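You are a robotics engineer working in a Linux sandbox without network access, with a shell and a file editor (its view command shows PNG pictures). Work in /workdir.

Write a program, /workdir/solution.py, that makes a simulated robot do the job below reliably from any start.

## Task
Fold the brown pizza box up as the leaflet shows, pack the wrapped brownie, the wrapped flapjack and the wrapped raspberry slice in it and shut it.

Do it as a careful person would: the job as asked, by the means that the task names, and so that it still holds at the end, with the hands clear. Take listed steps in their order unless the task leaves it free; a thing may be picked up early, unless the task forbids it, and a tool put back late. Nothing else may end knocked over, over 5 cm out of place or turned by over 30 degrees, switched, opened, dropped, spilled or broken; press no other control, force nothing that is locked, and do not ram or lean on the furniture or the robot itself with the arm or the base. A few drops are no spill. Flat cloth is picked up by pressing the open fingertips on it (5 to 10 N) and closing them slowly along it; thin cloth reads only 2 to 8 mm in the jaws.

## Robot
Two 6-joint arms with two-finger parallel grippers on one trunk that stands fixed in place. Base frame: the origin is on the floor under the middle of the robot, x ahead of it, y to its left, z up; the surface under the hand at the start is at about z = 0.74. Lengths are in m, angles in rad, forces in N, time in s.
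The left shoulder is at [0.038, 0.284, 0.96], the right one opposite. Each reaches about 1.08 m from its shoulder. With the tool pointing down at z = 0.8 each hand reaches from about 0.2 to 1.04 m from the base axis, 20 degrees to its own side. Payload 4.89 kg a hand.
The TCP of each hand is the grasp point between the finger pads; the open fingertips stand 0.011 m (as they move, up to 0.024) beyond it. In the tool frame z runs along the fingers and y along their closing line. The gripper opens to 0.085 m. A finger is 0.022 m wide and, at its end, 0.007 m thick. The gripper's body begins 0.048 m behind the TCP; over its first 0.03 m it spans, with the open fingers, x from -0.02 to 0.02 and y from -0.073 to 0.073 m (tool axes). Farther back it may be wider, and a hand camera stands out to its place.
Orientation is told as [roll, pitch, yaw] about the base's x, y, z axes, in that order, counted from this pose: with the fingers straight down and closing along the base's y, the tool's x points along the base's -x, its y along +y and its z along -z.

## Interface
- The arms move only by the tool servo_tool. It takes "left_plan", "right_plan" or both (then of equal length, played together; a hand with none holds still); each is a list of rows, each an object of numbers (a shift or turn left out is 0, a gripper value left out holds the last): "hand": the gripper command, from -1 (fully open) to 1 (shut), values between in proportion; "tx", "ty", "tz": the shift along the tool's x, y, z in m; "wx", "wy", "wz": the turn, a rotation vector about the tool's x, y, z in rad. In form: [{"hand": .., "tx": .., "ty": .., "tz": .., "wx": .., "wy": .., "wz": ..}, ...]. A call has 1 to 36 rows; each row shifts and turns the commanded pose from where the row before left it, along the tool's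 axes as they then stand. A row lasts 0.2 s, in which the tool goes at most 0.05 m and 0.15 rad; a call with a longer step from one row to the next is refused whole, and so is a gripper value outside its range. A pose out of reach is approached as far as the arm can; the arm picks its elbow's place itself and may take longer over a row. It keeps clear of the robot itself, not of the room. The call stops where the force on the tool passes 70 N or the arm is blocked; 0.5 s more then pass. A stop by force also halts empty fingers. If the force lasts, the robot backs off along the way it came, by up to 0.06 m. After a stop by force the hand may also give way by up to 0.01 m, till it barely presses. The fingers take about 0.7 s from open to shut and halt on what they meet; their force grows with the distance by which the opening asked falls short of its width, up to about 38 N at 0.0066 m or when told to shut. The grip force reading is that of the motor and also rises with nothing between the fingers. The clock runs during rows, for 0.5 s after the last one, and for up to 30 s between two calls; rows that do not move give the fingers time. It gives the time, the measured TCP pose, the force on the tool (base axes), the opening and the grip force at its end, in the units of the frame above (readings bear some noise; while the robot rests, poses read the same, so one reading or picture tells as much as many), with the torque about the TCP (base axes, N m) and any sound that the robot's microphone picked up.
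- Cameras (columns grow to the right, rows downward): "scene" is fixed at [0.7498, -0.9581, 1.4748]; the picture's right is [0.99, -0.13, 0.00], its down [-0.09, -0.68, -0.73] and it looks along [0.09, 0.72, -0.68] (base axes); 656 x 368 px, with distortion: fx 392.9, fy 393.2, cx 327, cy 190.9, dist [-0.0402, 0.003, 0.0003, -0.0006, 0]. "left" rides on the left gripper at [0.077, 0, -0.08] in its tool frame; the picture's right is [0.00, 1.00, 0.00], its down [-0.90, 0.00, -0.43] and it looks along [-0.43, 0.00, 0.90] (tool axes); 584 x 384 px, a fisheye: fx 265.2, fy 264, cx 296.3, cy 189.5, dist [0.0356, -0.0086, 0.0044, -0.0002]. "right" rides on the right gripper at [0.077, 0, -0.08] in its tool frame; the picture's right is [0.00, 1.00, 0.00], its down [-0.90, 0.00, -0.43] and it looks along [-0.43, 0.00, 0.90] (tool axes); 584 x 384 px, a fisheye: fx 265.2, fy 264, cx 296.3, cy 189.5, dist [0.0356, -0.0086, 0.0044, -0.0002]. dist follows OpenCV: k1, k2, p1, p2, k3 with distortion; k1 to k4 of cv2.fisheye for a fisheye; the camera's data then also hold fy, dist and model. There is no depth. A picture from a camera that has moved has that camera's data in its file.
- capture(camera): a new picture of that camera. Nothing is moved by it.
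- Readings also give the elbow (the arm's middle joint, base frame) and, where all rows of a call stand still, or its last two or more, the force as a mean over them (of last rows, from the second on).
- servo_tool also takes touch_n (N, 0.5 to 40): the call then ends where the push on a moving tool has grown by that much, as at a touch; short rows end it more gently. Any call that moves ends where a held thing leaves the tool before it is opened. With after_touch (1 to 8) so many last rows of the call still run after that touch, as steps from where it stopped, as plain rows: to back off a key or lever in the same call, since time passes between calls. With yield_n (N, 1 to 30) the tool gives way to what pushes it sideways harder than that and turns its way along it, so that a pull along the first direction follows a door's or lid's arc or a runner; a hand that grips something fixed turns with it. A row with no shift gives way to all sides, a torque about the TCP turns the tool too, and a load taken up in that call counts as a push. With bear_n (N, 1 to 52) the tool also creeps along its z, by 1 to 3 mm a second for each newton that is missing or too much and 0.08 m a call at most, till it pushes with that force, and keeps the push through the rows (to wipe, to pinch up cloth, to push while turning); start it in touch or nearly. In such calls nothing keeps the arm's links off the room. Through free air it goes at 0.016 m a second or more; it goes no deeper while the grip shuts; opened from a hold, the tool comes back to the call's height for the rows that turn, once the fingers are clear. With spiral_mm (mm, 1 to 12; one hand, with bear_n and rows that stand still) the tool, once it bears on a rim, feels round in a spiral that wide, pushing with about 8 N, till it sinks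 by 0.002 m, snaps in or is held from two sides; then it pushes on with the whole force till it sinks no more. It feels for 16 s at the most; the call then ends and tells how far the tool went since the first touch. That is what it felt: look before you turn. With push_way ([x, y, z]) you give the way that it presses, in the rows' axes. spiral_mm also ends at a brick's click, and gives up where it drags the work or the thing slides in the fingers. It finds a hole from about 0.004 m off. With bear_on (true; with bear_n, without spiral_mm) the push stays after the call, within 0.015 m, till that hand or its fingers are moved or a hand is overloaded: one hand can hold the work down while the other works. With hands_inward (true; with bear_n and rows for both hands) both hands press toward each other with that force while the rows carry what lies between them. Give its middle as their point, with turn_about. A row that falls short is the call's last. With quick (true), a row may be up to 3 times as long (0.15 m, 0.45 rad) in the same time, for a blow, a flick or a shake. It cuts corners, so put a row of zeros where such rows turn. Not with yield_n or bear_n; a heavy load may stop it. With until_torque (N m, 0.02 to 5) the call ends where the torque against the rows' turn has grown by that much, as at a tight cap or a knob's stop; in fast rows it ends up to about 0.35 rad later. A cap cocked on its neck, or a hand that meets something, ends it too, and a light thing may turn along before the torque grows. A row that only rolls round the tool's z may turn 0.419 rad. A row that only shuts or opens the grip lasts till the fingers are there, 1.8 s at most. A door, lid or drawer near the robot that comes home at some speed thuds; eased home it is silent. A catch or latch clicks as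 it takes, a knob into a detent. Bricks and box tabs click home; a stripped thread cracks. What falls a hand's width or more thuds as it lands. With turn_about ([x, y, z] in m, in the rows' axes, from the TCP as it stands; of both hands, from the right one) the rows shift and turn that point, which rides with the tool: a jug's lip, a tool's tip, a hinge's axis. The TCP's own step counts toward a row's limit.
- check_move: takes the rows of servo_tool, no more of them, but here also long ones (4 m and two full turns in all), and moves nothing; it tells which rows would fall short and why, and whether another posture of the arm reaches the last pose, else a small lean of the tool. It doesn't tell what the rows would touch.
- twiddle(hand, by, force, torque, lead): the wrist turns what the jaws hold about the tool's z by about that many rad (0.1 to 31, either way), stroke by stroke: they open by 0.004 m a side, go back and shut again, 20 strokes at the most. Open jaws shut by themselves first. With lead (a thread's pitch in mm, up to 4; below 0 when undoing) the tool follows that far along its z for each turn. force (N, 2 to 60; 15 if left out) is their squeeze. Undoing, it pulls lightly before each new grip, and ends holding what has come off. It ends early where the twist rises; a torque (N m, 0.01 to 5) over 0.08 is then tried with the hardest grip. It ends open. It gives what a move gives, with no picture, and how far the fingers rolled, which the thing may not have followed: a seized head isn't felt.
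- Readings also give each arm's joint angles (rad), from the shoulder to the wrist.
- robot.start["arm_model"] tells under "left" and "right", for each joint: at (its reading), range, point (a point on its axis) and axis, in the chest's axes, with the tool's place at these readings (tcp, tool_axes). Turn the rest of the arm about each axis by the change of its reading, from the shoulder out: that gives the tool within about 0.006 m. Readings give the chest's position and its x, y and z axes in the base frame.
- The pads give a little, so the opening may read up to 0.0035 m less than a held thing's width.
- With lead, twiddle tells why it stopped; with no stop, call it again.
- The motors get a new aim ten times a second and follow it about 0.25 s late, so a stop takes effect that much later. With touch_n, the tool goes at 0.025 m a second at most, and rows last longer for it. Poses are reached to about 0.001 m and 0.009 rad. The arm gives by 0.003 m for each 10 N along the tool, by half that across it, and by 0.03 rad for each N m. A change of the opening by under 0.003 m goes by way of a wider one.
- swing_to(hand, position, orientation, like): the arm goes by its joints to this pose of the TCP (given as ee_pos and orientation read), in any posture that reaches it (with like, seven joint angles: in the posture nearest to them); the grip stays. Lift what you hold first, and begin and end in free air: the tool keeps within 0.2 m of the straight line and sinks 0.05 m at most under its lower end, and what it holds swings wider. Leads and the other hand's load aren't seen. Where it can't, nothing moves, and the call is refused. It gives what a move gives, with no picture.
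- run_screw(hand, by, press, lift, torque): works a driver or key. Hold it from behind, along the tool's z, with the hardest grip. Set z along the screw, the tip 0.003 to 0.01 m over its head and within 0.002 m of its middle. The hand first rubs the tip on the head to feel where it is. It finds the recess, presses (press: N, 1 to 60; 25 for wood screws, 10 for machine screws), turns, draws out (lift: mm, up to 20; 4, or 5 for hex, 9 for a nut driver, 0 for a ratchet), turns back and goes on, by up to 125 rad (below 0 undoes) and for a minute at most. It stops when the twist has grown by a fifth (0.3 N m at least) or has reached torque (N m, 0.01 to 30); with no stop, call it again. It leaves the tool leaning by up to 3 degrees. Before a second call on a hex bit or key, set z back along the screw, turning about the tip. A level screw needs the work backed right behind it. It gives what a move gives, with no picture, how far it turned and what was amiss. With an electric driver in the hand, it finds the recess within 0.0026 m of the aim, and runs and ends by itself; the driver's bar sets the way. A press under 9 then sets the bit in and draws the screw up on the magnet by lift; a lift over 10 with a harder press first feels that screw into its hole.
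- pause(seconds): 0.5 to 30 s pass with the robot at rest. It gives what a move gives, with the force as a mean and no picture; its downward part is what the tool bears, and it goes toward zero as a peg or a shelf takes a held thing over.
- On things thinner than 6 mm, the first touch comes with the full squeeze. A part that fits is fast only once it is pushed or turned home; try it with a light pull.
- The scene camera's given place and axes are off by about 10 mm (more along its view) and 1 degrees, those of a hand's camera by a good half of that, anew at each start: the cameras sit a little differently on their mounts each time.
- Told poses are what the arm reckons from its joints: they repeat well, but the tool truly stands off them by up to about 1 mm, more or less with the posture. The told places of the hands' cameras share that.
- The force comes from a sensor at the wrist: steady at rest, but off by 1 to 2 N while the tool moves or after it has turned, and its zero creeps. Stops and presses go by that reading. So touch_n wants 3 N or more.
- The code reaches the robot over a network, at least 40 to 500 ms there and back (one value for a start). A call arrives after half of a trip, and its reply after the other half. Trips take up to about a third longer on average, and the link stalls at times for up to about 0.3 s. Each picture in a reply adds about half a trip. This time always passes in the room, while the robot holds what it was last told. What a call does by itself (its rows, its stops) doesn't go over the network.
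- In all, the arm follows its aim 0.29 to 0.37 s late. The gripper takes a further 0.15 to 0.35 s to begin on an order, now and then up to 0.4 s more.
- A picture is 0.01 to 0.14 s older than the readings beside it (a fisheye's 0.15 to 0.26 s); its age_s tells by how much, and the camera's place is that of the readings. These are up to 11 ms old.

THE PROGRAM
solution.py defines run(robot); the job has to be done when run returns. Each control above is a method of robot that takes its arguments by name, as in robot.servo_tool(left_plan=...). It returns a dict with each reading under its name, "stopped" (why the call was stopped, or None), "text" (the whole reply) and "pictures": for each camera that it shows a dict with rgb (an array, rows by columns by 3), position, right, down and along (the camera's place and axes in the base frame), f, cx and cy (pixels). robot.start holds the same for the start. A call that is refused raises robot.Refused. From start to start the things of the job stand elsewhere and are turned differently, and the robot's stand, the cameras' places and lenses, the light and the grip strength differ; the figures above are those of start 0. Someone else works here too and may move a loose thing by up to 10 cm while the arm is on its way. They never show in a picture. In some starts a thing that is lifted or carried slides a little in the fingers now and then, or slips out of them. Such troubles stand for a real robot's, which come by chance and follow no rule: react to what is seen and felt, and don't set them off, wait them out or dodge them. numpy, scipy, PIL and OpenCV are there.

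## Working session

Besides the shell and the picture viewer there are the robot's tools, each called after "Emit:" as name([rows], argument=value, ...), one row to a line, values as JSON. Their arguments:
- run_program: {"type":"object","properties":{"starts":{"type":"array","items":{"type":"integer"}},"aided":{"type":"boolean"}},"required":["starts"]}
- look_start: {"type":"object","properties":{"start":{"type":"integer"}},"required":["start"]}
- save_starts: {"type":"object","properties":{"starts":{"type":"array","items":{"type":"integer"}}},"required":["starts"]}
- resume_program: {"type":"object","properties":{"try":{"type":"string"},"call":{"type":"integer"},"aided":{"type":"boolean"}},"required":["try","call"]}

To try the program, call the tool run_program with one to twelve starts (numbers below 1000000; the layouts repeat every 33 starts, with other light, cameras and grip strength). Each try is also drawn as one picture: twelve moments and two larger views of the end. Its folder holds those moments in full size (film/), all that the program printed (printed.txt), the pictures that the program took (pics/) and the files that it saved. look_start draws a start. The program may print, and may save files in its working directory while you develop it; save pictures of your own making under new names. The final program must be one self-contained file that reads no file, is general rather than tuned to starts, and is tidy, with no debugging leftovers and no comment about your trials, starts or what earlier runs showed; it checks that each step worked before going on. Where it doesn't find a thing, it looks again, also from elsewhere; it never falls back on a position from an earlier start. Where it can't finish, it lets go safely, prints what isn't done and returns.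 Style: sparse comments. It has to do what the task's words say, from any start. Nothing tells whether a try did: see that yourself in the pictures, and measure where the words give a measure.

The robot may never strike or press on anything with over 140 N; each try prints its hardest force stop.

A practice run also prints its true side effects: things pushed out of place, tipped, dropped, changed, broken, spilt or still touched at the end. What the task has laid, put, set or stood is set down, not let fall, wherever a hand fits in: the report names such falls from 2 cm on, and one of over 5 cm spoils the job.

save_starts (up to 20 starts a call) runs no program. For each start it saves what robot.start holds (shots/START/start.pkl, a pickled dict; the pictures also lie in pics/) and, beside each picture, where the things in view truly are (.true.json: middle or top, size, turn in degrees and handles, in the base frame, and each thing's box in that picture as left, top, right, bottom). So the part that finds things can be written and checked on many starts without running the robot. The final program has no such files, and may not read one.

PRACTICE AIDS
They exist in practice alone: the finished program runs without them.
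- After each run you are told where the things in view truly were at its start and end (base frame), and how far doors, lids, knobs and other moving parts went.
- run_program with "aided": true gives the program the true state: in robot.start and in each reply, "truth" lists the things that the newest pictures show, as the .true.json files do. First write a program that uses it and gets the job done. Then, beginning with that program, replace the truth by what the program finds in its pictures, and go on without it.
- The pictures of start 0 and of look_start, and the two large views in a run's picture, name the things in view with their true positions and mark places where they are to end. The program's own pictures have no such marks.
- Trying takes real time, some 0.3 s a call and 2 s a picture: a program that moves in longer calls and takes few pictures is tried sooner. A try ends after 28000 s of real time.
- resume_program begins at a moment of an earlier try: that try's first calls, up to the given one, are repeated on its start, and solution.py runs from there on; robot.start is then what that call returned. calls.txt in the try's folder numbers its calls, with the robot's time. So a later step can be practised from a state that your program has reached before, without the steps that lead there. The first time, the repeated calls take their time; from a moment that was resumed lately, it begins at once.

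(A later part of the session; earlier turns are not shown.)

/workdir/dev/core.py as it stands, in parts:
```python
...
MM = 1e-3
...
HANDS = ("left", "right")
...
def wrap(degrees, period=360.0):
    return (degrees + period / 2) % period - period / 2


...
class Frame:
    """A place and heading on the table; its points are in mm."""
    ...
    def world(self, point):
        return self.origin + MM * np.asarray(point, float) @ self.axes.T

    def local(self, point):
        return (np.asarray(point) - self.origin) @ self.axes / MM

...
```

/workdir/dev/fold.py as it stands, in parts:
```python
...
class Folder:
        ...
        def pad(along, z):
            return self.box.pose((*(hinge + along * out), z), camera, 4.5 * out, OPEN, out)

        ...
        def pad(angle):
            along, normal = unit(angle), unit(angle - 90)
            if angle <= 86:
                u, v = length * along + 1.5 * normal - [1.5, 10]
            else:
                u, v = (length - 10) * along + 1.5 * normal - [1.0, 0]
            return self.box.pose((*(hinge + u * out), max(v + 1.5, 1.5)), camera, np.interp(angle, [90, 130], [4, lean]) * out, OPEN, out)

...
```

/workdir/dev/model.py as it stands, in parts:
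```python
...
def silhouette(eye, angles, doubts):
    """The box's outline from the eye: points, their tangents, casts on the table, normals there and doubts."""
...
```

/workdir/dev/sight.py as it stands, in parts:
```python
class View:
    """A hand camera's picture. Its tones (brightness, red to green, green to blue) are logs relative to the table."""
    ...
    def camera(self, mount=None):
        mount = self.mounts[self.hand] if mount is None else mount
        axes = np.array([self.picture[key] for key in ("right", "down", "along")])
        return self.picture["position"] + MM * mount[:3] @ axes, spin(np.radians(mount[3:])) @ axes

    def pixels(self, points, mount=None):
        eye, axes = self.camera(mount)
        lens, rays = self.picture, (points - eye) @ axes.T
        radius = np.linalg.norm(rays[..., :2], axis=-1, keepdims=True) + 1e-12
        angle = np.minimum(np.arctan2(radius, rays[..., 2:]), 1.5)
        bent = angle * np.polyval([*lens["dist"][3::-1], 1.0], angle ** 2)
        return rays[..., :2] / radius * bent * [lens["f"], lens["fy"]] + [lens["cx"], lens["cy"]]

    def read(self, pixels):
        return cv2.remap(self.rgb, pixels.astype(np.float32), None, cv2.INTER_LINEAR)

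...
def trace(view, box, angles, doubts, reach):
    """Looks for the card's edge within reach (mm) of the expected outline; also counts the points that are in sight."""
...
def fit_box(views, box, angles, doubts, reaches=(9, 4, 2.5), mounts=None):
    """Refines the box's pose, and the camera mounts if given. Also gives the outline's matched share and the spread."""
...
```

```bash
cd /workdir; cat dev/model.py dev/sight.py tmp/cal.py dev/s1.py
```

```text
# The blank in mm, from the middle of its floor: y runs to the front wall, z up from the table.
CARD = 3.0
SIDE_X, END_Y, EAR_Y, WALL, INNER_Y, FRONT_EDGE = 91.5, 96.5, 93.2, 51.1, 154.2, 202.0
LID_BACK, LID_FRONT, WING_X, WING, FLAP = 147.6, 330.6, 87.0, 41.0, 42.5
BAR = np.array([112.0, 40.0, 22.0])


def strip(y0, half0, y1, half1):
    return [(-half0, y0), (half0, y0), (half1, y1), (-half1, y1)]


def layout():
    """Each panel's parent, the way it extends from its hinge, and its outline, which begins on the hinge."""
    panels = {
        "floor": (None, (0, 1), strip(-END_Y, SIDE_X, END_Y, SIDE_X)),
        "front": ("floor", (0, 1), strip(END_Y, SIDE_X, END_Y + WALL, SIDE_X)),
        "top": ("front", (0, 1), strip(END_Y + WALL, WING_X, INNER_Y, WING_X)),
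        "inner": ("top", (0, 1), strip(INNER_Y, WING_X, FRONT_EDGE, 85)),
        "back": ("floor", (0, -1), strip(-END_Y, SIDE_X, -LID_BACK, SIDE_X)),
        "lid": ("back", (0, -1), strip(-LID_BACK, WING_X, -LID_FRONT, WING_X)),
        "flap": ("lid", (0, -1), strip(-LID_FRONT, 80.5, -LID_FRONT - FLAP, 69))}
    side = [(SIDE_X, -EAR_Y), (SIDE_X + WALL, -EAR_Y), (SIDE_X + WALL, EAR_Y), (SIDE_X, EAR_Y)]
    ear = [(93.9, EAR_Y), (141.1, EAR_Y), (141.1, 133), (131, 151), (93.9, 151)]
    wing = [(WING_X, -153), (109, -165), (120, -178), (128, -201), (128, -307), (WING_X, -323)]
    for sx in (-1, 1):
        panels["side", sx] = "floor", (sx, 0), np.multiply(side, (sx, 1))
        panels["wing", sx] = "lid", (sx, 0), np.multiply(wing, (sx, 1))
        for sy in (-1, 1):
            panels["ear", sx, sy] = ("side", sx), (0, sy), np.multiply(ear, (sx, sy))
    return {name: (parent, np.array(out, float), np.array(outline, float))
            for name, (parent, out, outline) in panels.items()}


PANELS = layout()


def folded(name, flat, angles, face=0.0):
    """Where points of a panel lie with the hinges at these angles; face -1 is the outer one, 1 the inner."""
    points = np.column_stack([flat, np.full(len(flat), face * CARD / 2)])
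    while name != "floor":
        parent, out, outline = PANELS[name]
        hinge = np.array([*outline[0], 0.0])
        points = hinge + (points - hinge) @ spin(np.radians(angles.get(name, 0.0)) * np.cross([*out, 0.0], UP)).T
        name = parent
    return points + UP * CARD / 2


def silhouette(eye, angles, doubts):
    """The box's outline from the eye: points, their tangents, casts on the table, normals there and doubts."""
    def cast(points):
        return eye[:2] + (points[:, :2] - eye[:2]) * (eye[2] / np.maximum(eye[2] - points[:, 2:], eye[2] / 3))

    cover, parts = np.zeros((1400, 1400), np.uint8), []
    for name, (_, _, outline) in PANELS.items():
        shade = np.vstack([cast(folded(name, outline, angles, face)) for face in (-1, 1)])
        cv2.fillConvexPoly(cover, cv2.convexHull(np.int32(shade + 700.5)), 1)
        flat, way = [], []
        for a, b in zip(outline, np.roll(outline, -1, 0)):
            length = np.linalg.norm(b - a)
            for s in np.arange(4, length - 3, 7):
                flat.append(a + (b - a) * s / length)
                way.append((b - a) / length)
        flat = np.array(flat)
        middle = folded(name, flat, angles)
        tangent = folded(name, flat + way, angles) - middle
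        normal = (cast(middle + tangent) - cast(middle)) @ [[0, 1], [-1, 0]]
        normal /= np.linalg.norm(normal, axis=1, keepdims=True) + 1e-9
        normal *= np.sign(np.sum(normal * (cast(middle) - shade.mean(0)), 1, keepdims=True))
        half = folded(name, flat, angles, 1) - middle
        points = middle + half * np.sign(np.sum(normal * (cast(middle + half) - cast(middle)), 1, keepdims=True))
        doubt = np.zeros(len(flat))
        for hinge, by in doubts.items():
            moved = folded(name, flat, {**angles, hinge: angles.get(hinge, 0.0) + by})
            doubt = np.hypot(doubt, np.sum(normal * (cast(moved) - cast(middle)), 1))
        parts.append((points, tangent, cast(points), normal, doubt))
    points, tangent, shade, normal, doubt = map(np.concatenate, zip(*parts))
    free = doubt < 6
    for off in (2.5, 7):
        column, row = np.clip(np.int32(shade + off * normal + 700.5), 0, 1399).T
        free &= cover[row, column] == 0
    return points[free], tangent[free], shade[free], normal[free], doubt[free]


class View:
    """A hand camera's picture. Its tones (brightness, red to green, green to blue) are logs relative to the table."""

    def __init__(self, picture, hand, mounts, table):
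        self.picture, self.hand, self.mounts = picture, hand, mounts
        self.rgb = picture["rgb"].astype(np.float32) + 2
        tones = self.tones(self.read(self.pixels(grid((0.68, -0.6), (0.92, 0.35), 0.005, table)))).reshape(-1, 3)
        tones = tones[tones[:, 0] > 2]
        if len(tones) > 50:
            tones = tones[tones[:, 0] > np.percentile(tones[:, 0], 90) - 0.5]
            warmth = tones[:, 1] + tones[:, 2]
            light, red, green = np.median(tones[warmth < np.percentile(warmth, 10) + 0.1], 0)
            colour = np.exp([red, 0, -green])
            self.rgb /= colour / colour.mean() * np.exp(light)

    @staticmethod
    def tones(rgb):
        red, green, blue = np.moveaxis(rgb + 1e-3, -1, 0)
        return np.log(np.stack([(red + green + blue) / 3, red / green, green / blue], -1))

    def camera(self, mount=None):
        mount = self.mounts[self.hand] if mount is None else mount
        axes = np.array([self.picture[key] for key in ("right", "down", "along")])
        return self.picture["position"] + MM * mount[:3] @ axes, spin(np.radians(mount[3:])) @ axes

    def pixels(self, points, mount=None):
        eye, axes = self.camera(mount)
        lens, rays = self.picture, (points - eye) @ axes.T
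        radius = np.linalg.norm(rays[..., :2], axis=-1, keepdims=True) + 1e-12
        angle = np.minimum(np.arctan2(radius, rays[..., 2:]), 1.5)
        bent = angle * np.polyval([*lens["dist"][3::-1], 1.0], angle ** 2)
        return rays[..., :2] / radius * bent * [lens["f"], lens["fy"]] + [lens["cx"], lens["cy"]]

    def read(self, pixels):
        return cv2.remap(self.rgb, pixels.astype(np.float32), None, cv2.INTER_LINEAR)

    def plan(self, points):
        """The tones at a grid of points."""
        return self.tones(self.read(self.pixels(points)))


def grid(low, high, step, z):
    x, y = np.meshgrid(np.arange(low[0], high[0], step), np.arange(low[1], high[1], step))
    return np.stack([x, y, np.full_like(x, z)], -1)


def response(evidence, points, weights, heading, step):
    """The weighted sum of a map over a pattern of points (mm), for each place of the pattern."""
    cells = np.round(points @ spin(UP * np.radians(heading))[:2, :2].T * MM / step).astype(int)
    size = np.abs(cells).max()
    kernel = np.zeros((2 * size + 1, 2 * size + 1), np.float32)
    np.add.at(kernel, (cells[:, 1] + size, cells[:, 0] + size), weights)
    return cv2.filter2D(evidence.astype(np.float32), -1, kernel, borderType=cv2.BORDER_CONSTANT)


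def search_box(views, near, angles, doubts, reach, turn):
    """The pose within that reach (m) and turn of a guess at which card lies inside the outline and table outside."""
    step = 0.005
    cells = grid(near.origin - reach - 0.42, near.origin + reach + 0.42, step, near.origin[2])
    inside = np.abs(cells - near.origin).max(-1) < reach
    layers = []
    for view in views:
        tones = view.plan(cells)
        card = np.clip((tones[..., 1] + tones[..., 2] - 0.24) / 0.15, -1, 1) * (tones[..., 0] > -0.9)
        _, _, shade, normal, _ = silhouette(near.local(view.camera()[0]), angles, doubts)
        layers.append((card, np.vstack([shade - 9 * normal, shade + 9 * normal]), np.repeat([1.0, -1.0], len(shade))))
    best = -np.inf, near
    for heading in near.heading + np.arange(-turn, turn + 1, 3):
        score = np.where(inside, sum(response(*layer, heading, step) for layer in layers), -np.inf)
        if score.max() > best[0]:
            x, y, z = cells.reshape(-1, 3)[score.argmax()]
            best = score.max(), Frame(x, y, wrap(heading), z)
    return best[1]


def trace(view, box, angles, doubts, reach):
    """Looks for the card's edge within reach (mm) of the expected outline; also counts the points that are in sight."""
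    points, tangent, shade, normal, doubt = silhouette(box.local(view.camera()[0]), angles, doubts)
    at = view.pixels(box.world(points))
    across = (view.pixels(box.world(points + tangent)) - at) @ [[0, 1], [-1, 0]]
    across /= np.linalg.norm(across, axis=1, keepdims=True) + 1e-9
    scale = np.sum(across * (view.pixels(box.world(np.pad(shade + normal, ((0, 0), (0, 1))))) - at), 1)
    across, scale = across * np.sign(scale)[:, None], np.abs(scale)
    offsets = np.arange(-32, 33)
    rgb = view.read(at[:, None] + offsets[:, None] * across[:, None])
    step = cv2.filter2D(rgb[..., 0] - rgb[..., 2], -1, np.float32([[1, 2, 2, 0, -2, -2, -1]]) / 5)
    tones = view.tones(cv2.blur(rgb, (3, 1)))
    light, warmth = tones[..., 0], tones[..., 1] + tones[..., 2]
    inner, outer = np.roll(warmth, 4, 1), np.roll(warmth, -4, 1)
    lit = (np.roll(light, 4, 1) > -1.3) & (np.roll(light, -4, 1) > -0.9)
    near = np.abs(offsets) <= np.clip((reach + 2 * doubt) * scale, 2, 26)[:, None]
    peak = (step >= np.roll(step, 1, 1)) & (step > np.roll(step, -1, 1))
    strength = step * (near & lit & peak & (inner > 0.25) & (inner < 0.8) & (inner - outer > 0.2))
    rows, best = np.arange(len(at)), strength.argmax(1)
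    before, top, after = (step[rows, np.clip(best + i, 0, 64)] for i in (-1, 0, 1))
    shift = offsets[best] + 0.5 * (before - after) / np.minimum(before - 2 * top + after, -1e-6)
    found = (strength.max(1) > 0.04) & (scale > 0.15)
    edges = [part[found] for part in (points, at + shift[:, None] * across, across, np.hypot(0.6, (0.3 + doubt) * scale))]
    return edges, int(np.sum(lit[:, 32] & (scale > 0.15) | found))


def fit_box(views, box, angles, doubts, reaches=(9, 4, 2.5), mounts=None):
    """Refines the box's pose, and the camera mounts if given. Also gives the outline's matched share and the spread."""
    def moved(values):
        return Frame(*(box.origin[:2] + MM * values[:2]), box.heading + values[2], box.origin[2])

    def misses(values):
        tuned = dict(zip(HANDS, values[3:].reshape(2, 6))) if mounts else {}
        frame = moved(values)
        errors = [np.sum((view.pixels(frame.world(points), tuned.get(view.hand)) - target) * across, 1) / spread
                  for view, ((points, target, across, spread), _) in zip(views, traces)]
        return np.concatenate(errors + [values / slack])

    slack = np.array([50, 50, 20] + ([6, 6, 6, 0.7, 0.7, 0.7] * 2 if mounts else []))
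    for reach in reaches:
        traces = [trace(view, box, angles, doubts, reach) for view in views]
        start = np.concatenate([np.zeros(3)] + ([mounts[hand] for hand in HANDS] if mounts else []))
        fit = least_squares(misses, start, loss="cauchy", f_scale=max(1.0, reach / 3))
        box = moved(fit.x)
        if mounts:
            mounts.update(zip(HANDS, fit.x[3:].reshape(2, 6)))
    good = np.sum(np.abs(fit.fun[:-len(slack)]) < 2)
    spread = np.sqrt(np.diag(np.linalg.inv(fit.jac.T @ fit.jac + 1e-6 * np.eye(len(slack)))))[:3] * [1, 1, 2]
    return box, good / max(sum(seen for _, seen in traces), 30), spread.max()
import sys,glob,pickle,time
for f in ('core','model','sight'): exec(open(f'dev/{f}.py').read())
np.set_printoptions(precision=2,suppress=True,linewidth=200)
outs=[]
for R in sys.argv[1:]:
    mounts={h:np.zeros(6) for h in HANDS}; V=[]
    for f in sorted(glob.glob(R+'/p0*.pkl')):
        p,tr,rd=pickle.load(open(f,'rb')); V.append(View(p,'left' if f[-5]=='l' else 'right',mounts,0.74))
        for t in tr:
            if t['name']=='brown pizza box': T=t
    t0=time.time(); B=search_box(V[:2],Frame(0.78,-0.15,0,0.74),{},{},0.25,180); t1=time.time()
    print(R,T['centre'],wrap(T['yaw']+180),'| coarse',B.origin,B.heading,'%.1fs'%(t1-t0))
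    B,q,sp=fit_box(V,B,{},{},(16,9,4,2.5,2.5),mounts); print('  fit',B.origin*1000,B.heading,q,sp,'%.1fs'%(time.time()-t1),mounts)
    for v in V:
        b,q,sp=fit_box([v],B,{},{}); print('    ',v.hand,B.local(b.origin)[:2],'%.2f q%.2f s%.2f'%(b.heading-B.heading,q,sp))
    acc=0;n=0
    for v in V:
        X=grid((-165,-390),(165,225),0.5,2.0); im=v.read(v.pixels(B.world(X))); ok=(im.mean(-1,keepdims=True)>0.45)/np.linalg.norm(B.world(X)-v.camera()[0],axis=-1,keepdims=True)**4
        acc=acc+im*ok;n=n+ok
    im=np.clip(acc/(n+1e-9)*170,0,255).astype(np.uint8)[...,::-1].copy()
    for k,(_,_,o) in PANELS.items():
        for c in o: cv2.circle(im,tuple(np.int32((c+[165,390])*2)),2,(0,0,255),-1)
    outs.append(im)
cv2.imwrite('tmp/m.png',np.hstack(outs[:2]))

def run(robot):
    robot = Spy(robot); f = Folder(robot); A = f.arms
    def look(hand, x, y, z, camera, lean):
        A.travel(hand, (np.array([x, y, z]), attitude(camera, lean), OPEN), 0.9)
        robot.capture(camera=hand)
    look('right', 0.70, -0.28, 1.03, 180, (-4, 0))
    look('left', 0.70, 0.18, 1.03, 180, (-8, 0))
    look('left', 0.88, 0.10, 1.0, 180, (-22, 7))
    f.locate(); B = f.box
    mid = B.world((0, -85, 0))
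    f.park('left')
    pose = lambda z: B.pose((0, -20, z), 180, gap=0)
    A.travel('right', pose(12), 0.85); A.follow('right', [pose(-6)], step=0.002, touch_n=5); A.wait(0.5)
    A.rise('right', 0.9); A.settle('right')
    for cam, z, dy in ((270, 0.93, -0.03), (180, 0.96, 0), (90, 0.90, 0.05)):
        look('right', mid[0] - 0.01, mid[1] + dy, z, cam, (0, 0))
    f.park('right')
    y = mid[1] + 0.25
    for cam, z, dy, lean in ((180, 0.93, -0.02, (0, 10)), (90, 0.95, 0, (0, 0)), (0, 0.90, -0.02, (0, 10))):
        look('left', mid[0] - 0.02, y + dy, z, cam, lean)
```

```bash
cd /workdir; cat dev/fold.py dev/t4.py dev/t6.py dev/t7.py dev/w.py dev/t9_ok.py
```

```text
# The blank in mm, from the middle of its floor: y runs to the front wall, z up from the table.
CARD = 3.0
SIDE_X, END_Y, EAR_Y, WALL = 91.5, 96.5, 93.2, 51.1
TOP, INNER = 6.6, 47.8
LID_BACK, LID_FRONT, WING_X, WING, FLAP = 147.6, 330.6, 87.0, 41.0, 42.5
OUTWARD = {"left": 1, "right": -1}


class Folder:
    def __init__(self, robot):
        self.robot, self.arms = robot, Arms(robot)
        self.table = 0.74
        self.box = None

    def locate(self):
        self.box = self.robot.box()

    def air(self, mm=130):
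        return self.table + mm * MM

    def park(self, hand):
        side = OUTWARD[hand]
        self.arms.travel(hand, (np.array([0.62, 0.36 * side, self.air(230)]), attitude(180), None), self.air(170))

    def hold(self, hand, x, y, lean=20, gap=OPEN, newtons=45, z=CARD):
        """Press the card down with both fingertips, leaning away from the other hand."""
        side = OUTWARD[hand]
        low = z + 11 * np.sin(np.radians(lean))
        pose = lambda up: self.box.pose((x, y, low + up), 180 - 90 * side, (0, side * lean), gap)
        self.arms.travel(hand, pose(12), self.air())
        self.arms.follow(hand, [pose(1)])
        return self.arms.bear(hand, newtons)

    def pry(self, hand, hinge, out, length, camera, push=16.0, top=52.0):
        """Raise a flat panel by the friction of one pad on its edge. Gives the hinge's place as felt."""
        arms, out = self.arms, np.array(out, float)

        def pad(along, z):
            return self.box.pose((*(hinge + along * out), z), camera, 4.5 * out, OPEN, out)

        def pushed():
            return (arms.force(hand) - zero) @ self.box.axes[:, :2] @ out

        arms.travel(hand, pad(length + 7, 10), self.air(95))
        arms.follow(hand, [pad(length + 7, 3)])
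        zero = arms.force(hand)
        at = length - 5.0
        arms.follow(hand, [pad(length + 5, -1.8), pad(at, -1.8)], step=0.006)
        for _ in range(5):
            if pushed() > push - 2.5:
                break
            at -= np.clip((push - pushed()) / 2.0, 1.0, 5.0)
            arms.follow(hand, [pad(at, -1.8)])
        else:
            return None
        middle = (arms.pose(hand)[0] - pad(length, 0)[0]) @ self.box.axes[:, :2] @ out / MM
        arc = [(at - middle) * unit(a) * [1, 0.92] for a in np.linspace(0, top, 11)[1:]]
        arms.follow(hand, [pad(middle + u, v) for u, v in arc])
        return hinge + (middle + 0.5) * out

    def bend(self, hand, hinge, out, length, camera, start, top, seconds, lean=4):
        """Push a raised panel over to that angle with one pad, keep it there and let it come back."""
        out = np.array(out, float)

        def pad(angle):
            along, normal = unit(angle), unit(angle - 90)
            if angle <= 86:
                u, v = length * along + 1.5 * normal - [1.5, 10]
            else:
                u, v = (length - 10) * along + 1.5 * normal - [1.0, 0]
            return self.box.pose((*(hinge + u * out), max(v + 1.5, 1.5)), camera, np.interp(angle, [90, 130], [4, lean]) * out, OPEN, out)

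        self.arms.follow(hand, [pad(a) for a in np.linspace(start, top, int((top - start) / 6) + 1)])
        self.arms.wait(seconds)
        self.arms.follow(hand, [pad(a) for a in np.linspace(top, top - 75, 9)])
        self.arms.rise(hand, self.air())

    def raise_side(self, sx):
        self.robot.tag = 'SIDE %d' % sx
        self.hold("left", -sx * (40 if sx < 0 else 10), 50)
        self.locate()
        hinge = self.pry("right", np.array([sx * SIDE_X, -25.0]), (sx, 0), WALL, 270)
        self.bend("right", hinge, (sx, 0), WALL, 270, 58, 150, 12)

    def turn_ear(self, hand, sx, sy, top=158):
        self.robot.tag = 'EAR %d %d' % (sx, sy)

        def stylus(angle, off=0.0):
            along, normal = unit(90 + angle), unit(angle)
            x, y = [SIDE_X, EAR_Y] + 38 * along + (1.5 + off + [11, 7] @ np.abs(normal)) * normal
            return self.box.pose((sx * x, sy * y, 10), 180, normal * [-8 if sx < 0 else 2, 24 * sy])

        self.arms.travel(hand, stylus(0, 20), self.air(95))
        self.arms.follow(hand, [stylus(a) for a in np.linspace(0, top, 20)])
        self.arms.wait(6)
        self.arms.follow(hand, [stylus(a) for a in np.linspace(top, 72, 9)])
        self.arms.rise(hand, self.air(95))

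    def nudge_side(self, hand, sx, y):
        self.robot.tag = 'NUDGE %d' % sx
        pose = lambda x: self.box.pose((sx * (x + 11), y, 38), 180, (0, 22 * OUTWARD[hand]))
        self.arms.travel(hand, pose(SIDE_X + 24), self.air(95))
        self.arms.follow(hand, [pose(SIDE_X - 1.5)] * 3 + [pose(SIDE_X + 14)], step=0.008)
        self.arms.rise(hand, self.air(95))

def run(robot):
    robot = Spy(robot); f = Folder(robot); A = f.arms
    A.gap['left'] = OPEN; A.bearing.add('left'); f.locate()
    hinge = f.pry("right", np.array([-SIDE_X, -25.0]), (-1, 0), WALL, 270)
    f.bend("right", hinge, (-1, 0), WALL, 270, 58, 150, 12)
    f.park('right'); f.raise_side(1)
    f.park('right')
    f.hold('left', 0, 45); f.locate()
    f.turn_ear('right', -1, -1); f.turn_ear('right', 1, -1)
    f.park('left'); f.locate()
    f.hold('right', 0, -50); f.locate()
    f.turn_ear('left', -1, 1); f.turn_ear('left', 1, 1)
    f.nudge_side('left', 1, 60); f.nudge_side('left', -1, 60)
    f.locate(); robot.tag = 'PRY'
    f.pry('left', np.array([0, 151.0]), (0, 1), 51.0, 180)
    f.locate(); B = f.box
    def outer(y, z, lean, gap=42):
        return B.pose((0, y, z), 180, (0, lean), gap, (0, 1))
    def inner(y, z, lean, gap=42):
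        return B.pose((0, y + 7, z), 180, (0, lean), gap, (0, -1))
    def wall(angle, s, gap):
        y, z = [END_Y, 1.5] + s * unit(angle) + 1.5 * unit(angle - 90)
        return B.pose((0, y, z), 180, (0, 90 - angle), gap, (0, 1))
    A.follow('left', [outer(*p, 4, OPEN) for p in [(172, 36), (160, 38), (150, 44), (140, 51), (120, 62), (98, 68), (80, 66)]], step=0.006)
    A.wait(2)
    A.follow('left', [outer(*p, 4, OPEN) for p in [(110, 85), (150, 105)]])
    A.follow('left', [inner(185, 110, 22), inner(185, 56, 22)])
    robot.tag = 'ROLL'
    A.follow('left', [inner(*p) for p in [(146, 60, 22), (119, 66, 20), (95, 68, 18), (78, 65, 15)]], step=0.008)
    for p in [(76, 50, 42), (78, 44, 42), (80, 38, 42), (80, 32, 42), (80, 26, 42)]: A.follow('left', [wall(*p)], step=0.006)
    robot.capture(camera='left')
    for p in [(80, 17, 36), (82, 10, 28), (85, 7, 20), (88, 5, 14), (90, 5, 9), (90, 5, 3)]: A.follow('left', [wall(*p)] * 3, step=0.006)
    robot.capture(camera='left')
    A.follow('left', [B.pose((0, 93, 7), 180, gap=25)] * 3)
    A.rise('left', f.air()); robot.capture(camera='left')

def run(robot):
    robot = Spy(robot); f = Folder(robot); A = f.arms
    A.gap['left'] = 0; A.bearing.add('right'); A.settle('left'); f.locate()
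    f.locate(); robot.tag = 'PRY'
    f.pry('left', np.array([0, 151.0]), (0, 1), 51.0, 180)
    f.locate(); B = f.box
    def outer(y, z, lean, gap=42):
        return B.pose((0, y, z), 180, (0, lean), gap, (0, 1))
    def inner(y, z, lean, gap=42):
        return B.pose((0, y + 7, z), 180, (0, lean), gap, (0, -1))
    def wall(angle, s, gap):
        y, z = [END_Y, 1.5] + s * unit(angle) + 1.5 * unit(angle - 90)
        return B.pose((0, y, z), 180, (0, 90 - angle), gap, (0, 1))
    A.follow('left', [outer(*p, 4, OPEN) for p in [(172, 34), (160, 29), (153, 27)]], step=0.005)
    A.follow('left', [outer(*([END_Y, 1.5] + 57 * unit(a) + 27 * unit(a + 90)), 4, OPEN) for a in np.linspace(0, 78, 20)])
    A.wait(2)
    A.follow('left', [outer(*p, 4, OPEN) for p in [(110, 85), (150, 105)]])
    A.follow('left', [inner(185, 110, 22), inner(185, 56, 22)])
    robot.tag = 'ROLL'
    A.follow('left', [inner(*p) for p in [(146, 60, 22), (119, 66, 20), (95, 68, 18), (78, 65, 15)]], step=0.008)
    for p in [(76, 50, 42), (78, 44, 42), (80, 38, 42), (80, 32, 42), (80, 26, 42)]: A.follow('left', [wall(*p)], step=0.006)
    robot.capture(camera='left')
    for p in [(80, 17, 36), (82, 10, 28), (85, 7, 20), (88, 5, 14), (90, 5, 9), (90, 5, 3)]: A.follow('left', [wall(*p)] * 3, step=0.006)
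    robot.capture(camera='left')
    A.follow('left', [B.pose((0, 93, 7), 180, gap=25)] * 3)
    A.rise('left', f.air()); robot.capture(camera='left')

def run(robot):
    robot = Spy(robot); f = Folder(robot); A = f.arms
    A.gap['left'] = OPEN; A.bearing.add('right'); A.send('left', [{}]); f.locate(); B = f.box
    X = -46
    def inner(y, z, lean, gap):
        return B.pose((X, y, z), 180, (-6, lean), gap, (0, -1))
    A.follow('left', [inner(192, 110, 22, 48), inner(192, 56, 22, 48)])
    robot.tag = 'ROLL'
    A.follow('left', [inner(*p, 22, 48) for p in [(153, 60), (126, 66), (102, 70), (80, 72), (58, 69)]], step=0.008)
    for y, z, lean in [(55, 57, 22), (58, 47, 22), (63, 38, 20), (69, 30, 16), (76, 24, 10), (82, 20, 4), (88, 16, 0)]:
        gap = (99.5 - y) / np.cos(np.radians(lean))
        A.follow('left', [inner(y, z, lean, gap)] * 2, step=0.005)
    for k in range(3):
        A.gap['left'] = 0
        if A.follow('left', [B.pose((X, 93.2, 14), 180, (-6, 0), 8.5)] * 4): break
    robot.tag = 'PRESS'
    def top(z): return B.pose((64, 88, z), 270, (0, -20), 0)
    A.rise('right', f.air(95)); A.travel('right', top(72), f.air(110))
    robot.capture(camera='scene')
    for z in (60, 54, 50, 47, 44, 41, 38, 35, 32):
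        A.follow('right', [top(z)], step=0.004)
        if A.force('right')[2] > 48: break
    robot.capture(camera='right')
    A.follow('right', [top(60), top(90)])
    A.grip('left', 40)
    A.rise('left', f.air()); robot.capture(camera='left')
def wings(f):
    A = f.arms
    for sx in (-1, 1):
        f.robot.tag = 'WING %d' % sx
        f.hold('left', -sx * (22 if sx < 0 else 10), -200, lean=22); f.locate()
        hinge = f.pry('right', np.array([sx * WING_X, -280.0]), (sx, 0), WING, 270)
        f.bend('right', hinge, (sx, 0), WING, 270, 58, 160, 10)
    f.robot.tag = 'FLAP'
    f.hold('left', 0, -188, lean=25); f.locate()
    hinge = f.pry('right', np.array([0, -LID_FRONT]), (0, -1), FLAP, 180)
    f.bend('right', hinge, (0, -1), FLAP, 180, 58, 168, 10, 18)
    f.park('left')


def lid_point(alpha, beta, r, off=1.5):
    a, t = np.radians(alpha), np.radians(alpha + beta)
    return np.array([-END_Y - WALL * np.cos(a) - r * np.cos(t) - off * np.sin(t), 1.5 + WALL * np.sin(a) + r * np.sin(t) - off * np.cos(t)])

def steady(f):
    A = f.arms; f.locate(); B = f.box
    stop = lambda z: B.pose((0, 93, z), 90, (0, 35), OPEN)
    A.travel('left', stop(70), f.air()); A.follow('left', [stop(58)]); A.bear('left', 22)

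def lift(f):
    A = f.arms; f.robot.tag = 'LIFT'; steady(f); f.locate(); B = f.box
    def pinch(a, back=0.0, gap=None):
        y, z = np.array([-262 + END_Y, 13.5]) + back * unit(125)
        c, s = unit(a)
        place, axes, _ = B.pose((-WING_X, -END_Y + y * c + z * s, 1.5 - y * s + z * c), 270, (0, a - 35), 3)
        return place, axes, gap
    A.travel('right', pinch(0, 50, 30), f.air())
    A.follow('right', [pinch(0)])
    A.grip('right', 0)
    A.follow('right', [pinch(b) for b in np.linspace(0, 88, 23)])
    A.wait(8)
    A.grip('right', 30)
    A.follow('right', [pinch(88, 50)])

def wipe(f):
    A = f.arms; f.locate(); B = f.box; f.robot.tag = 'WIPE'
    def tips(alpha, beta, r, lean):
        off = 1.5 + 11 * abs(np.sin(np.radians(180 - alpha - beta - lean)))
        return B.pose((0, *lid_point(alpha, beta, r, off)), 270, (0, -lean), 0)
    A.travel('right', B.pose((0, -360, 65), 270, (0, -40), 0), f.air(220))
    A.follow('right', [B.pose((0, -295, 65), 270, (0, -40), 0)])
    A.follow('right', [tips(*p) for p in [(35, 0, 165, 40), (50, 2, 165, 38), (65, 5, 160, 35), (80, 10, 140, 35), (90, 18, 100, 35), (92, 30, 70, 35), (92, 45, 70, 32), (91, 62, 75, 28)]], step=0.015)
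    A.wait(5)
    A.follow('right', [tips(*p) for p in [(91, 45, 72, 32), (85, 30, 70, 35), (60, 15, 70, 35)]], step=0.015)

def shut(f):
    A = f.arms; f.locate(); B = f.box; f.robot.tag = 'SHUT'
    def finger(alpha, beta, r):
        return B.pose((0, *(lid_point(alpha, beta, r, 3) - 3.5 * unit(35))), 180, (0, -35), OPEN, (0, 1))
    def clamp(rise):
        y = -END_Y - 2 + 85 * unit(rise + 11)[0]
        z = 1.5 + WALL + 1.5 / unit(rise)[0] + (y + END_Y) * np.tan(np.radians(rise))
        return B.pose((0, y, z), 180, (0, -rise - 11), OPEN, (0, 1))
    def tuck(y, z):
        return B.pose((0, y + 10.8, z - 2.3), 90, (0, 12), OPEN)
    A.travel('right', finger(45, 15, 75), f.air(100))
    for p in [(65, 22, 70), (80, 27, 70), (92, 33, 68), (92, 45, 70), (91, 57, 73)]:
        f.robot.tag = str(p); A.follow('right', [finger(*p)], step=0.012)
    A.follow('right', [clamp(25)], step=0.008)
    f.robot.tag = 'TUCK'
    A.shift('left', [0, 0.008, 0.02]); A.shift('left', [0, 0.04, 0.02]); A.settle('left')
    A.travel('left', tuck(130, 78), f.air(0))
    A.follow('right', [clamp(20)], step=0.008)
    f.robot.capture(camera='left')
    for p in [(108, 78), (100, 70), (91, 64), (82.5, 61)]: A.follow('left', [tuck(*p)], step=0.005)
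    f.robot.capture(camera='left')
    for a in (16, 12, 9): A.follow('right', [clamp(a)], step=0.003, turn=0.03)
    f.robot.capture(camera='left')
    A.follow('left', [tuck(100, 62), tuck(130, 90)])
    for a in (4, 0, -2, -4): A.follow('right', [clamp(a)], step=0.003, turn=0.03)
    A.wait(10)
    A.shift('right', [0, -0.005, 0.004]); A.rise('right', f.air(230))
    f.robot.capture(camera='scene'); f.robot.capture(camera='left'); A.wait(30); f.robot.capture(camera='scene')

def run(robot):
    robot = Spy(robot); f = Folder(robot); A = f.arms
    A.settle('left'); A.settle('right'); f.locate()
    lift(f); wipe(f); shut(f)
```

```bash
cd /workdir; ls runs/036_start3; python3 - <<'E'
import pickle,glob
p,tr,rd=pickle.load(open(sorted(glob.glob('runs/036_start3/p0*.pkl'))[3],'rb'))
print({k:v for k,v in p.items() if k!='rgb'})
for t in tr[:6]: print(t)
print(rd)
E
time python3 tmp/cal.py runs/036_start3 runs/036_start21
```

```text
calls.txt
film
film.png
log.txt
p002_r.pkl
p002_r.png
p004_l.pkl
p004_l.png
p006_l.pkl
p006_l.png
p015_r.pkl
p015_r.png
p017_r.pkl
p017_r.png
p019_r.pkl
p019_r.png
p024_l.pkl
p024_l.png
p027_l.pkl
p027_l.png
p029_l.pkl
p029_l.png
pics
printed.txt
solution.py
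{'position': array([ 0.7923, -0.319 ,  1.0094]), 'right': array([-1.e+00,  6.e-04,  7.e-04]), 'down': array([8.000e-04, 9.015e-01, 4.328e-01]), 'along': array([-4.000e-04,  4.328e-01, -9.015e-01]), 'f': 265.2, 'cx': 296.3, 'cy': 189.5, 'fy': 264.0, 'dist': array([ 0.0356, -0.0086,  0.0044, -0.0002]), 'model': 'fisheye', 'age_s': 0.251}
{'name': 'brown pizza box', 'centre': [0.788, -0.129, 0.741], 'size': [0.183, 0.193, 0.003], 'yaw': -170.0, 'tilt': 0, 'foot_top_z': [0.74, 0.743]}
{'name': 'wrapped brownie', 'centre': [0.745, 0.137, 0.751], 'size': [0.112, 0.04, 0.022], 'yaw': -151.0, 'tilt': 0, 'foot_top_z': [0.74, 0.762]}
{'name': 'brown pizza box inside', 'top': [0.789, -0.131, 0.743], 'size': [0.156, 0.156], 'yaw': -170.0}
{'name': 'wrapped flapjack', 'centre': [1.062, 0.126, 0.751], 'size': [0.112, 0.04, 0.022], 'yaw': -90.0, 'tilt': 0, 'foot_top_z': [0.74, 0.762]}
{'name': 'wrapped raspberry slice', 'centre': [0.949, 0.093, 0.751], 'size': [0.112, 0.04, 0.022], 'yaw': 160.0, 'tilt': 0, 'foot_top_z': [0.74, 0.762]}
{'name': 'brown pizza box back wall', 'centre': [0.809, -0.25, 0.742], 'moves': 'turns', 'axis': [-0.99, -0.17, 0.0], 'pivot': [0.804, -0.224, 0.741], 'now': 0.0, 'shut_open': [90.0, 0.0]}
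{'stopped': None, 'taken': ''}
runs/036_start3 [0.788, -0.129, 0.741] 10.0 | coarse [ 0.8  -0.13  0.74] 9.0 1.6s
  fit [ 788.35 -128.68  740.  ] 9.433413322685904 0.8966565349544073 0.08383299311983887 1.6s {'left': array([  0.28,   1.08, -16.26,   0.66,   0.2 ,   0.16]), 'right': array([-0.53, -5.53, -8.8 , -0.22, -0.3 ,  0.02])}
     right [ 0.26 -0.4 ] -0.06 q0.93 s0.22
     left [ 0.04 -0.89] -0.20 q0.93 s0.23
     left [0.19 0.28] 0.14 q0.90 s0.29
     right [-0.16  0.21] 0.21 q0.87 s0.24
     right [-0.3   0.47] -0.07 q0.90 s0.23
     right [-0.06  0.29] -0.08 q0.92 s0.32
     left [ 0.2  -0.02] -0.15 q0.90 s0.19
     left [0.01 0.1 ] 0.05 q0.82 s0.19
     left [ 0.11 -0.16] 0.07 q0.85 s0.17
runs/036_start21 [0.797, -0.198, 0.741] -14.0 | coarse [ 0.8  -0.19  0.74] -15.0 1.7s
  fit [ 795.77 -196.05  740.  ] -14.853654316655375 0.8457742134484886 0.11356550066119694 1.7s {'left': array([ 3.41, -0.48, -1.5 ,  0.28,  0.31, -0.13]), 'right': array([ -1.21,   0.54, -12.95,   0.34,  -0.69,  -0.8 ])}
     right [-0.09 -0.38] -0.05 q0.86 s0.24
     left [0.23 0.16] 0.04 q0.93 s0.30
     left [-1.59  1.91] 0.27 q0.86 s0.29
     right [-0.4 -2. ] -0.14 q0.85 s0.27
     right [0.2  0.04] -0.02 q0.84 s0.21
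     right [-0.07 -2.67] 0.29 q0.89 s0.53
     left [0.94 0.34] -0.08 q0.90 s0.21
     left [-0.06  0.26] 0.03 q0.88 s0.21
     left [0.14 0.33] 0.02 q0.90 s0.19
real	0m13.723s
user	0m14.835s
sys	0m0.799s
```

```bash
cd /workdir; cat > tmp/ba.py <<'E'
import sys,glob,pickle,time
for f in ('core','model','sight'): exec(open(f'dev/{f}.py').read())
np.set_printoptions(precision=2,suppress=True,linewidth=200)
PIV={'back wall':(0,-96.5),'lid':(0,-147.6),'lid flap':(0,-330.6),'front wall':(0,96.5),'wall top':(0,147.6),'inner wall':(0,154.2),'right side':(-91.5,0),'left side':(91.5,0)}
def truepose(tr):
    T={t['name']:t for t in tr}; b=T['brown pizza box']
    P=[(0,0)];W=[b['centre'][:2]]
    for k,v in PIV.items():
        if 'brown pizza box '+k in T: P.append(v);W.append(T['brown pizza box '+k]['pivot'][:2])
    P=np.array(P,float);W=np.array(W)
    r=least_squares(lambda v:((Frame(*v,0.74).world(np.pad(P,((0,0),(0,1))))[:,:2]-W)*1000).ravel(),[*b['centre'][:2],wrap(b['yaw']+180)])
    return Frame(*r.x,0.74),np.abs(r.fun).max()
if __name__=='__main__':
  data=[]
  for R in sys.argv[1:]:
    mounts={h:np.zeros(6) for h in HANDS}; V=[]; trs=[]
    for f in sorted(glob.glob(R+'/p0*.pkl')):
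        p,tr,rd=pickle.load(open(f,'rb')); V.append(View(p,'left' if f[-5]=='l' else 'right',mounts,0.74)); trs+=tr
    T,e=truepose(trs)
    B,q,sp=fit_box(V,T,{},{},(16,9,4),mounts); print(R,T.origin*1000,T.heading,e,'fit-true',T.local(B.origin),B.heading-T.heading)
    data.append((V,B,T,mounts,[trace(v,B,{},{},5)[0] for v in V]))
  keys={}; items=[]
  for r,(V,B,T,mounts,tr) in enumerate(data):
    for v,(pts,target,across,spread) in zip(V,tr):
        P,tan,sh,nor,_=silhouette(B.local(v.camera()[0]),{},{})
        idx=[np.argmin(np.linalg.norm(P-p,axis=1)) for p in pts]
        k=[keys.setdefault((int(round(abs(p[0]))),int(round(p[1]))) if abs(n[0])>0.5 else (int(round(abs(p[0])/7)*7),int(round(p[1]))),len(keys)) for p,n in zip(pts,nor[idx])]
        items.append((r,v,pts,target,across,nor[idx],np.array(k)))
  K=len(keys); print(K)
  def res(x):
    out=[]
    for r,v,pts,target,across,nor,k in items:
        y=x[K+2+15*r:K+2+15*r+15]; T=data[r][2]
        F=Frame(*(T.origin[:2]+MM*y[:2]),T.heading+y[2],0.74); m=y[3:9] if v.hand=='left' else y[9:]
        px=v.pixels(F.world(pts+np.pad(nor*x[k][:,None],((0,0),(0,1)))),m); c=np.array([v.picture['cx'],v.picture['cy']]); px=c+(px-c)*(1+x[K+1]/100)
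        out.append((np.sum((px-target)*across,1)+x[K])/0.5)
    out.append(x[:K]/5); out.append(x[K:K+2]/[1,1e-3])
    out.append((x[K+2:].reshape(-1,15)/[.7,.7,.15,*[6,6,6,.7,.7,.7]*2]).ravel())
    return np.concatenate(out)
  x0=np.concatenate([np.zeros(K+2)]+[np.concatenate([(d[1].origin-d[2].origin)[:2]*1000,[d[1].heading-d[2].heading],d[3]['left'],d[3]['right']]) for d in data])
  fit=least_squares(res,x0,loss='soft_l1',max_nfev=12); x=fit.x
  print('bias px',x[K:K+2],'rms',np.median(np.abs(fit.fun))*0.5); print(x[K+2:].reshape(-1,15))
  cnt=np.bincount(np.concatenate([i[-1] for i in items]))
  print(' '.join('%s:%.1f(%d)'%(k,x[i],cnt[i]) for k,i in sorted(keys.items(),key=lambda a:(a[0][1],a[0][0])) if cnt[i]>5))
E
time python3 tmp/ba.py runs/036_start*
```

```text
runs/036_start14 [ 791.84 -228.15  740.  ] -33.17273635162405 0.42331160405073565 fit-true [-0.27  1.38  0.  ] 0.08553431666457101
runs/036_start21 [ 796.66 -197.8   740.  ] -14.429984291178355 0.4606667184009622 fit-true [-1.25  1.44  0.  ] -0.409302835026768
runs/036_start3 [ 788.02 -129.24  740.  ] 9.729509129278723 0.3494690986142468 fit-true [0.45 0.58 0.  ] -0.31972608609154207
runs/036_start8 [ 788.25 -230.63  740.  ] -174.71304821558928 0.540958881328435 fit-true [-4.58  0.95  0.  ] -0.11455918902447593
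129
bias px [-0.63  0.  ] rms 0.17689346474490802
[[ -0.09   0.11   0.16  -2.87   1.82 -15.01  -0.21  -0.32  -0.33  -0.01  -3.07  -5.43  -0.09  -0.57   0.16]
 [ -1.11   0.54  -0.3    3.52  -0.37  -1.88   0.22   0.3   -0.08   1.33   0.89 -13.36   0.29  -0.31  -0.67]
 [  0.52  -0.48  -0.4    0.29   1.38 -16.48   0.6    0.19   0.16   0.31  -6.04  -9.22  -0.18  -0.09  -0.03]
 [  0.89  -0.24  -0.02   1.14   1.84  -2.65  -0.2    0.37   0.    -1.52   2.98  -2.38   0.24  -0.52  -0.12]]
(0, -373):1.7(18) (7, -373):1.8(34) (14, -373):1.8(33) (21, -373):1.7(31) (28, -373):1.8(29) (35, -373):1.8(32) (42, -373):1.7(30) (49, -373):1.8(35) (56, -373):1.9(36) (63, -373):1.9(37) (70, -369):1.9(17) (70, -368):2.5(18) (72, -362):2.2(17) (72, -361):2.6(19) (74, -356):2.3(18) (74, -355):2.7(19) (76, -349):2.4(18) (76, -348):2.8(20) (77, -342):2.3(17) (78, -341):2.8(21) (79, -335):2.5(17) (79, -334):2.7(21) (84, -331):2.1(21) (87, -327):1.5(32) (91, -321):2.7(37) (98, -319):2.7(38) (105, -316):2.7(39) (112, -314):2.7(36) (119, -311):2.5(37) (126, -308):2.4(37) (128, -303):2.5(39) (128, -296):2.8(38) (128, -289):2.7(38) (128, -282):2.7(38) (128, -275):2.7(39) (128, -268):2.7(41) (128, -261):2.7(40) (128, -254):2.7(42) (128, -247):2.7(43) (128, -240):2.6(45) (128, -233):2.7(46) (128, -226):2.7(44) (128, -219):2.7(45) (128, -212):2.7(44) (128, -205):2.5(45) (126, -195):1.1(46) (124, -188):0.0(47) (121, -182):-1.4(48) (116, -173):-1.2(51) (112, -168):-1.1(50) (105, -162):0.6(28) (98, -158):1.1(14) (87, -152):1.5(17) (98, -151):1.6(20) (105, -151):1.7(48) (112, -151):1.8(52) (119, -151):1.7(50) (126, -151):1.6(50) (136, -143):0.4(49) (139, -136):-0.1(49) (141, -125):0.0(49) (141, -118):0.1(50) (141, -111):0.1(51) (141, -104):-0.0(50) (141, -97):0.4(51) (143, -89):0.4(50) (143, -82):0.5(49) (143, -75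):0.5(50) (143, -68):0.5(53) (143, -61):0.5(53) (143, -54):0.5(53) (143, -47):0.5(53) (143, -40):0.5(53) (143, -33):0.5(53) (143, -26):0.5(52) (143, -19):0.5(48) (143, -12):0.6(48) (143, -5):0.6(48) (143, 2):0.5(47) (143, 9):0.6(48) (143, 16):0.6(48) (143, 23):0.6(48) (143, 30):0.6(49) (143, 37):0.5(50) (143, 44):0.5(50) (143, 51):0.6(49) (143, 58):0.5(48) (143, 65):0.5(49) (143, 72):0.5(49) (143, 79):0.5(49) (143, 86):0.5(46) (141, 97):0.1(46) (141, 104):0.1(46) (141, 111):0.2(43) (141, 118):0.2(43) (141, 125):0.1(43) (139, 136):0.5(43) (136, 143):0.8(44) (84, 148):2.1(7) (98, 151):2.7(48) (105, 151):2.7(47) (112, 151):2.7(48) (119, 151):2.8(49) (126, 151):2.7(47) (87, 158):2.2(23) (87, 163):2.1(25) (87, 165):2.1(23) (86, 170):2.0(25) (86, 172):2.1(24) (86, 177):1.9(25) (86, 179):2.0(24) (86, 184):1.8(25) (86, 186):1.9(24) (85, 191):1.6(25) (85, 193):1.7(24) (85, 198):1.5(25) (0, 202):2.1(24) (7, 202):2.0(46) (14, 202):2.0(43) (21, 202):2.1(43) (28, 202):2.2(48) (35, 202):3.9(49) (42, 202):5.1(48) (49, 202):5.1(48) (56, 202):5.0(45) (63, 202):4.7(46) (70, 202):2.7(47) (77, 202):2.1(47) (84, 202):2.0(23)
real	0m15.468s
user	0m18.362s
sys	0m0.321s
```

```bash
cd /workdir; sed -i 's/x\[K:K+2\]\/\[1,1e-3\]/x[K:K+2]\/[1,3]/' tmp/ba.py; time python3 tmp/ba.py runs/036_start* | cut -c1-900
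```

```text
runs/036_start14 [ 791.84 -228.15  740.  ] -33.17273635162405 0.42331160405073565 fit-true [-0.27  1.38  0.  ] 0.08553431666457101
runs/036_start21 [ 796.66 -197.8   740.  ] -14.429984291178355 0.4606667184009622 fit-true [-1.25  1.44  0.  ] -0.409302835026768
runs/036_start3 [ 788.02 -129.24  740.  ] 9.729509129278723 0.3494690986142468 fit-true [0.45 0.58 0.  ] -0.31972608609154207
runs/036_start8 [ 788.25 -230.63  740.  ] -174.71304821558928 0.540958881328435 fit-true [-4.58  0.95  0.  ] -0.11455918902447593
129
bias px [-0.81  0.24] rms 0.17212309309802354
[[ -0.06   0.09   0.14  -2.82   1.96 -16.09  -0.22  -0.31  -0.34   0.02  -3.08  -6.36  -0.09  -0.56   0.13]
 [ -1.08   0.57  -0.31   3.61  -0.33  -2.98   0.21   0.31  -0.08   1.26   0.87 -14.3    0.29  -0.32  -0.69]
 [  0.49  -0.45  -0.4    0.42   1.57 -17.54   0.57   0.2    0.16   0.15  -6.05 -10.16  -0.19  -0.11  -0.04]
 [  0.81  -0.23  -0.02   1.51   1.83  -3.39  -0.21   0.44  -0.    -1.51   3.05  -3.43   0.21  -0.53  -0.12]]
(0, -373):1.9(18) (7, -373):2.0(34) (14, -373):1.9(33) (21, -373):1.9(31) (28, -373):1.9(29) (35, -373):2.0(32) (42, -373):1.9(30) (49, -373):2.0(35) (56, -373):2.1(36) (63, -373):2.1(37) (70, -369):2.1(17) (70, -368):2.7(18) (72, -362):2.4(17) (72, -361):2.8(19) (74, -356):2.6(18) (74, -355):3.0(19) (76, -349):2.6(18) (76, -348):3.0(20) (77, -342):2.6(17) (78, -341):3.0(21) (79, -335):2.7(17) (79, -334):2.9(21) (84, -331):2.4(21) (87, -327):1.7(32) (91, -321):2.9(37) (98, -319):2.9(38) (105, -316):2.9(39) (112, -314):2.9(36) (119, -311):2.8(37) (126, -308):2.6(37) (128, -303):2.8(39) (128, -296):3.0(38) (128, -289):3.0(38) (128, -282):3.0(38) (128, -275):2.9(39) (128, -268):2.9(41) (128, -261):2.9(40) (128, -254):3.0(42) (128, -247):2.9(43) (128, -240):2.9(45) (128, -233):2.9(46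) (128, -226):2.9(44) (128, -219):3.0(45) (128, -212):2.9(44) (128, -205):2.8(45) (126, -195):1.4(46) (124, -1
real	0m14.006s
user	0m17.537s
sys	0m0.260s
```

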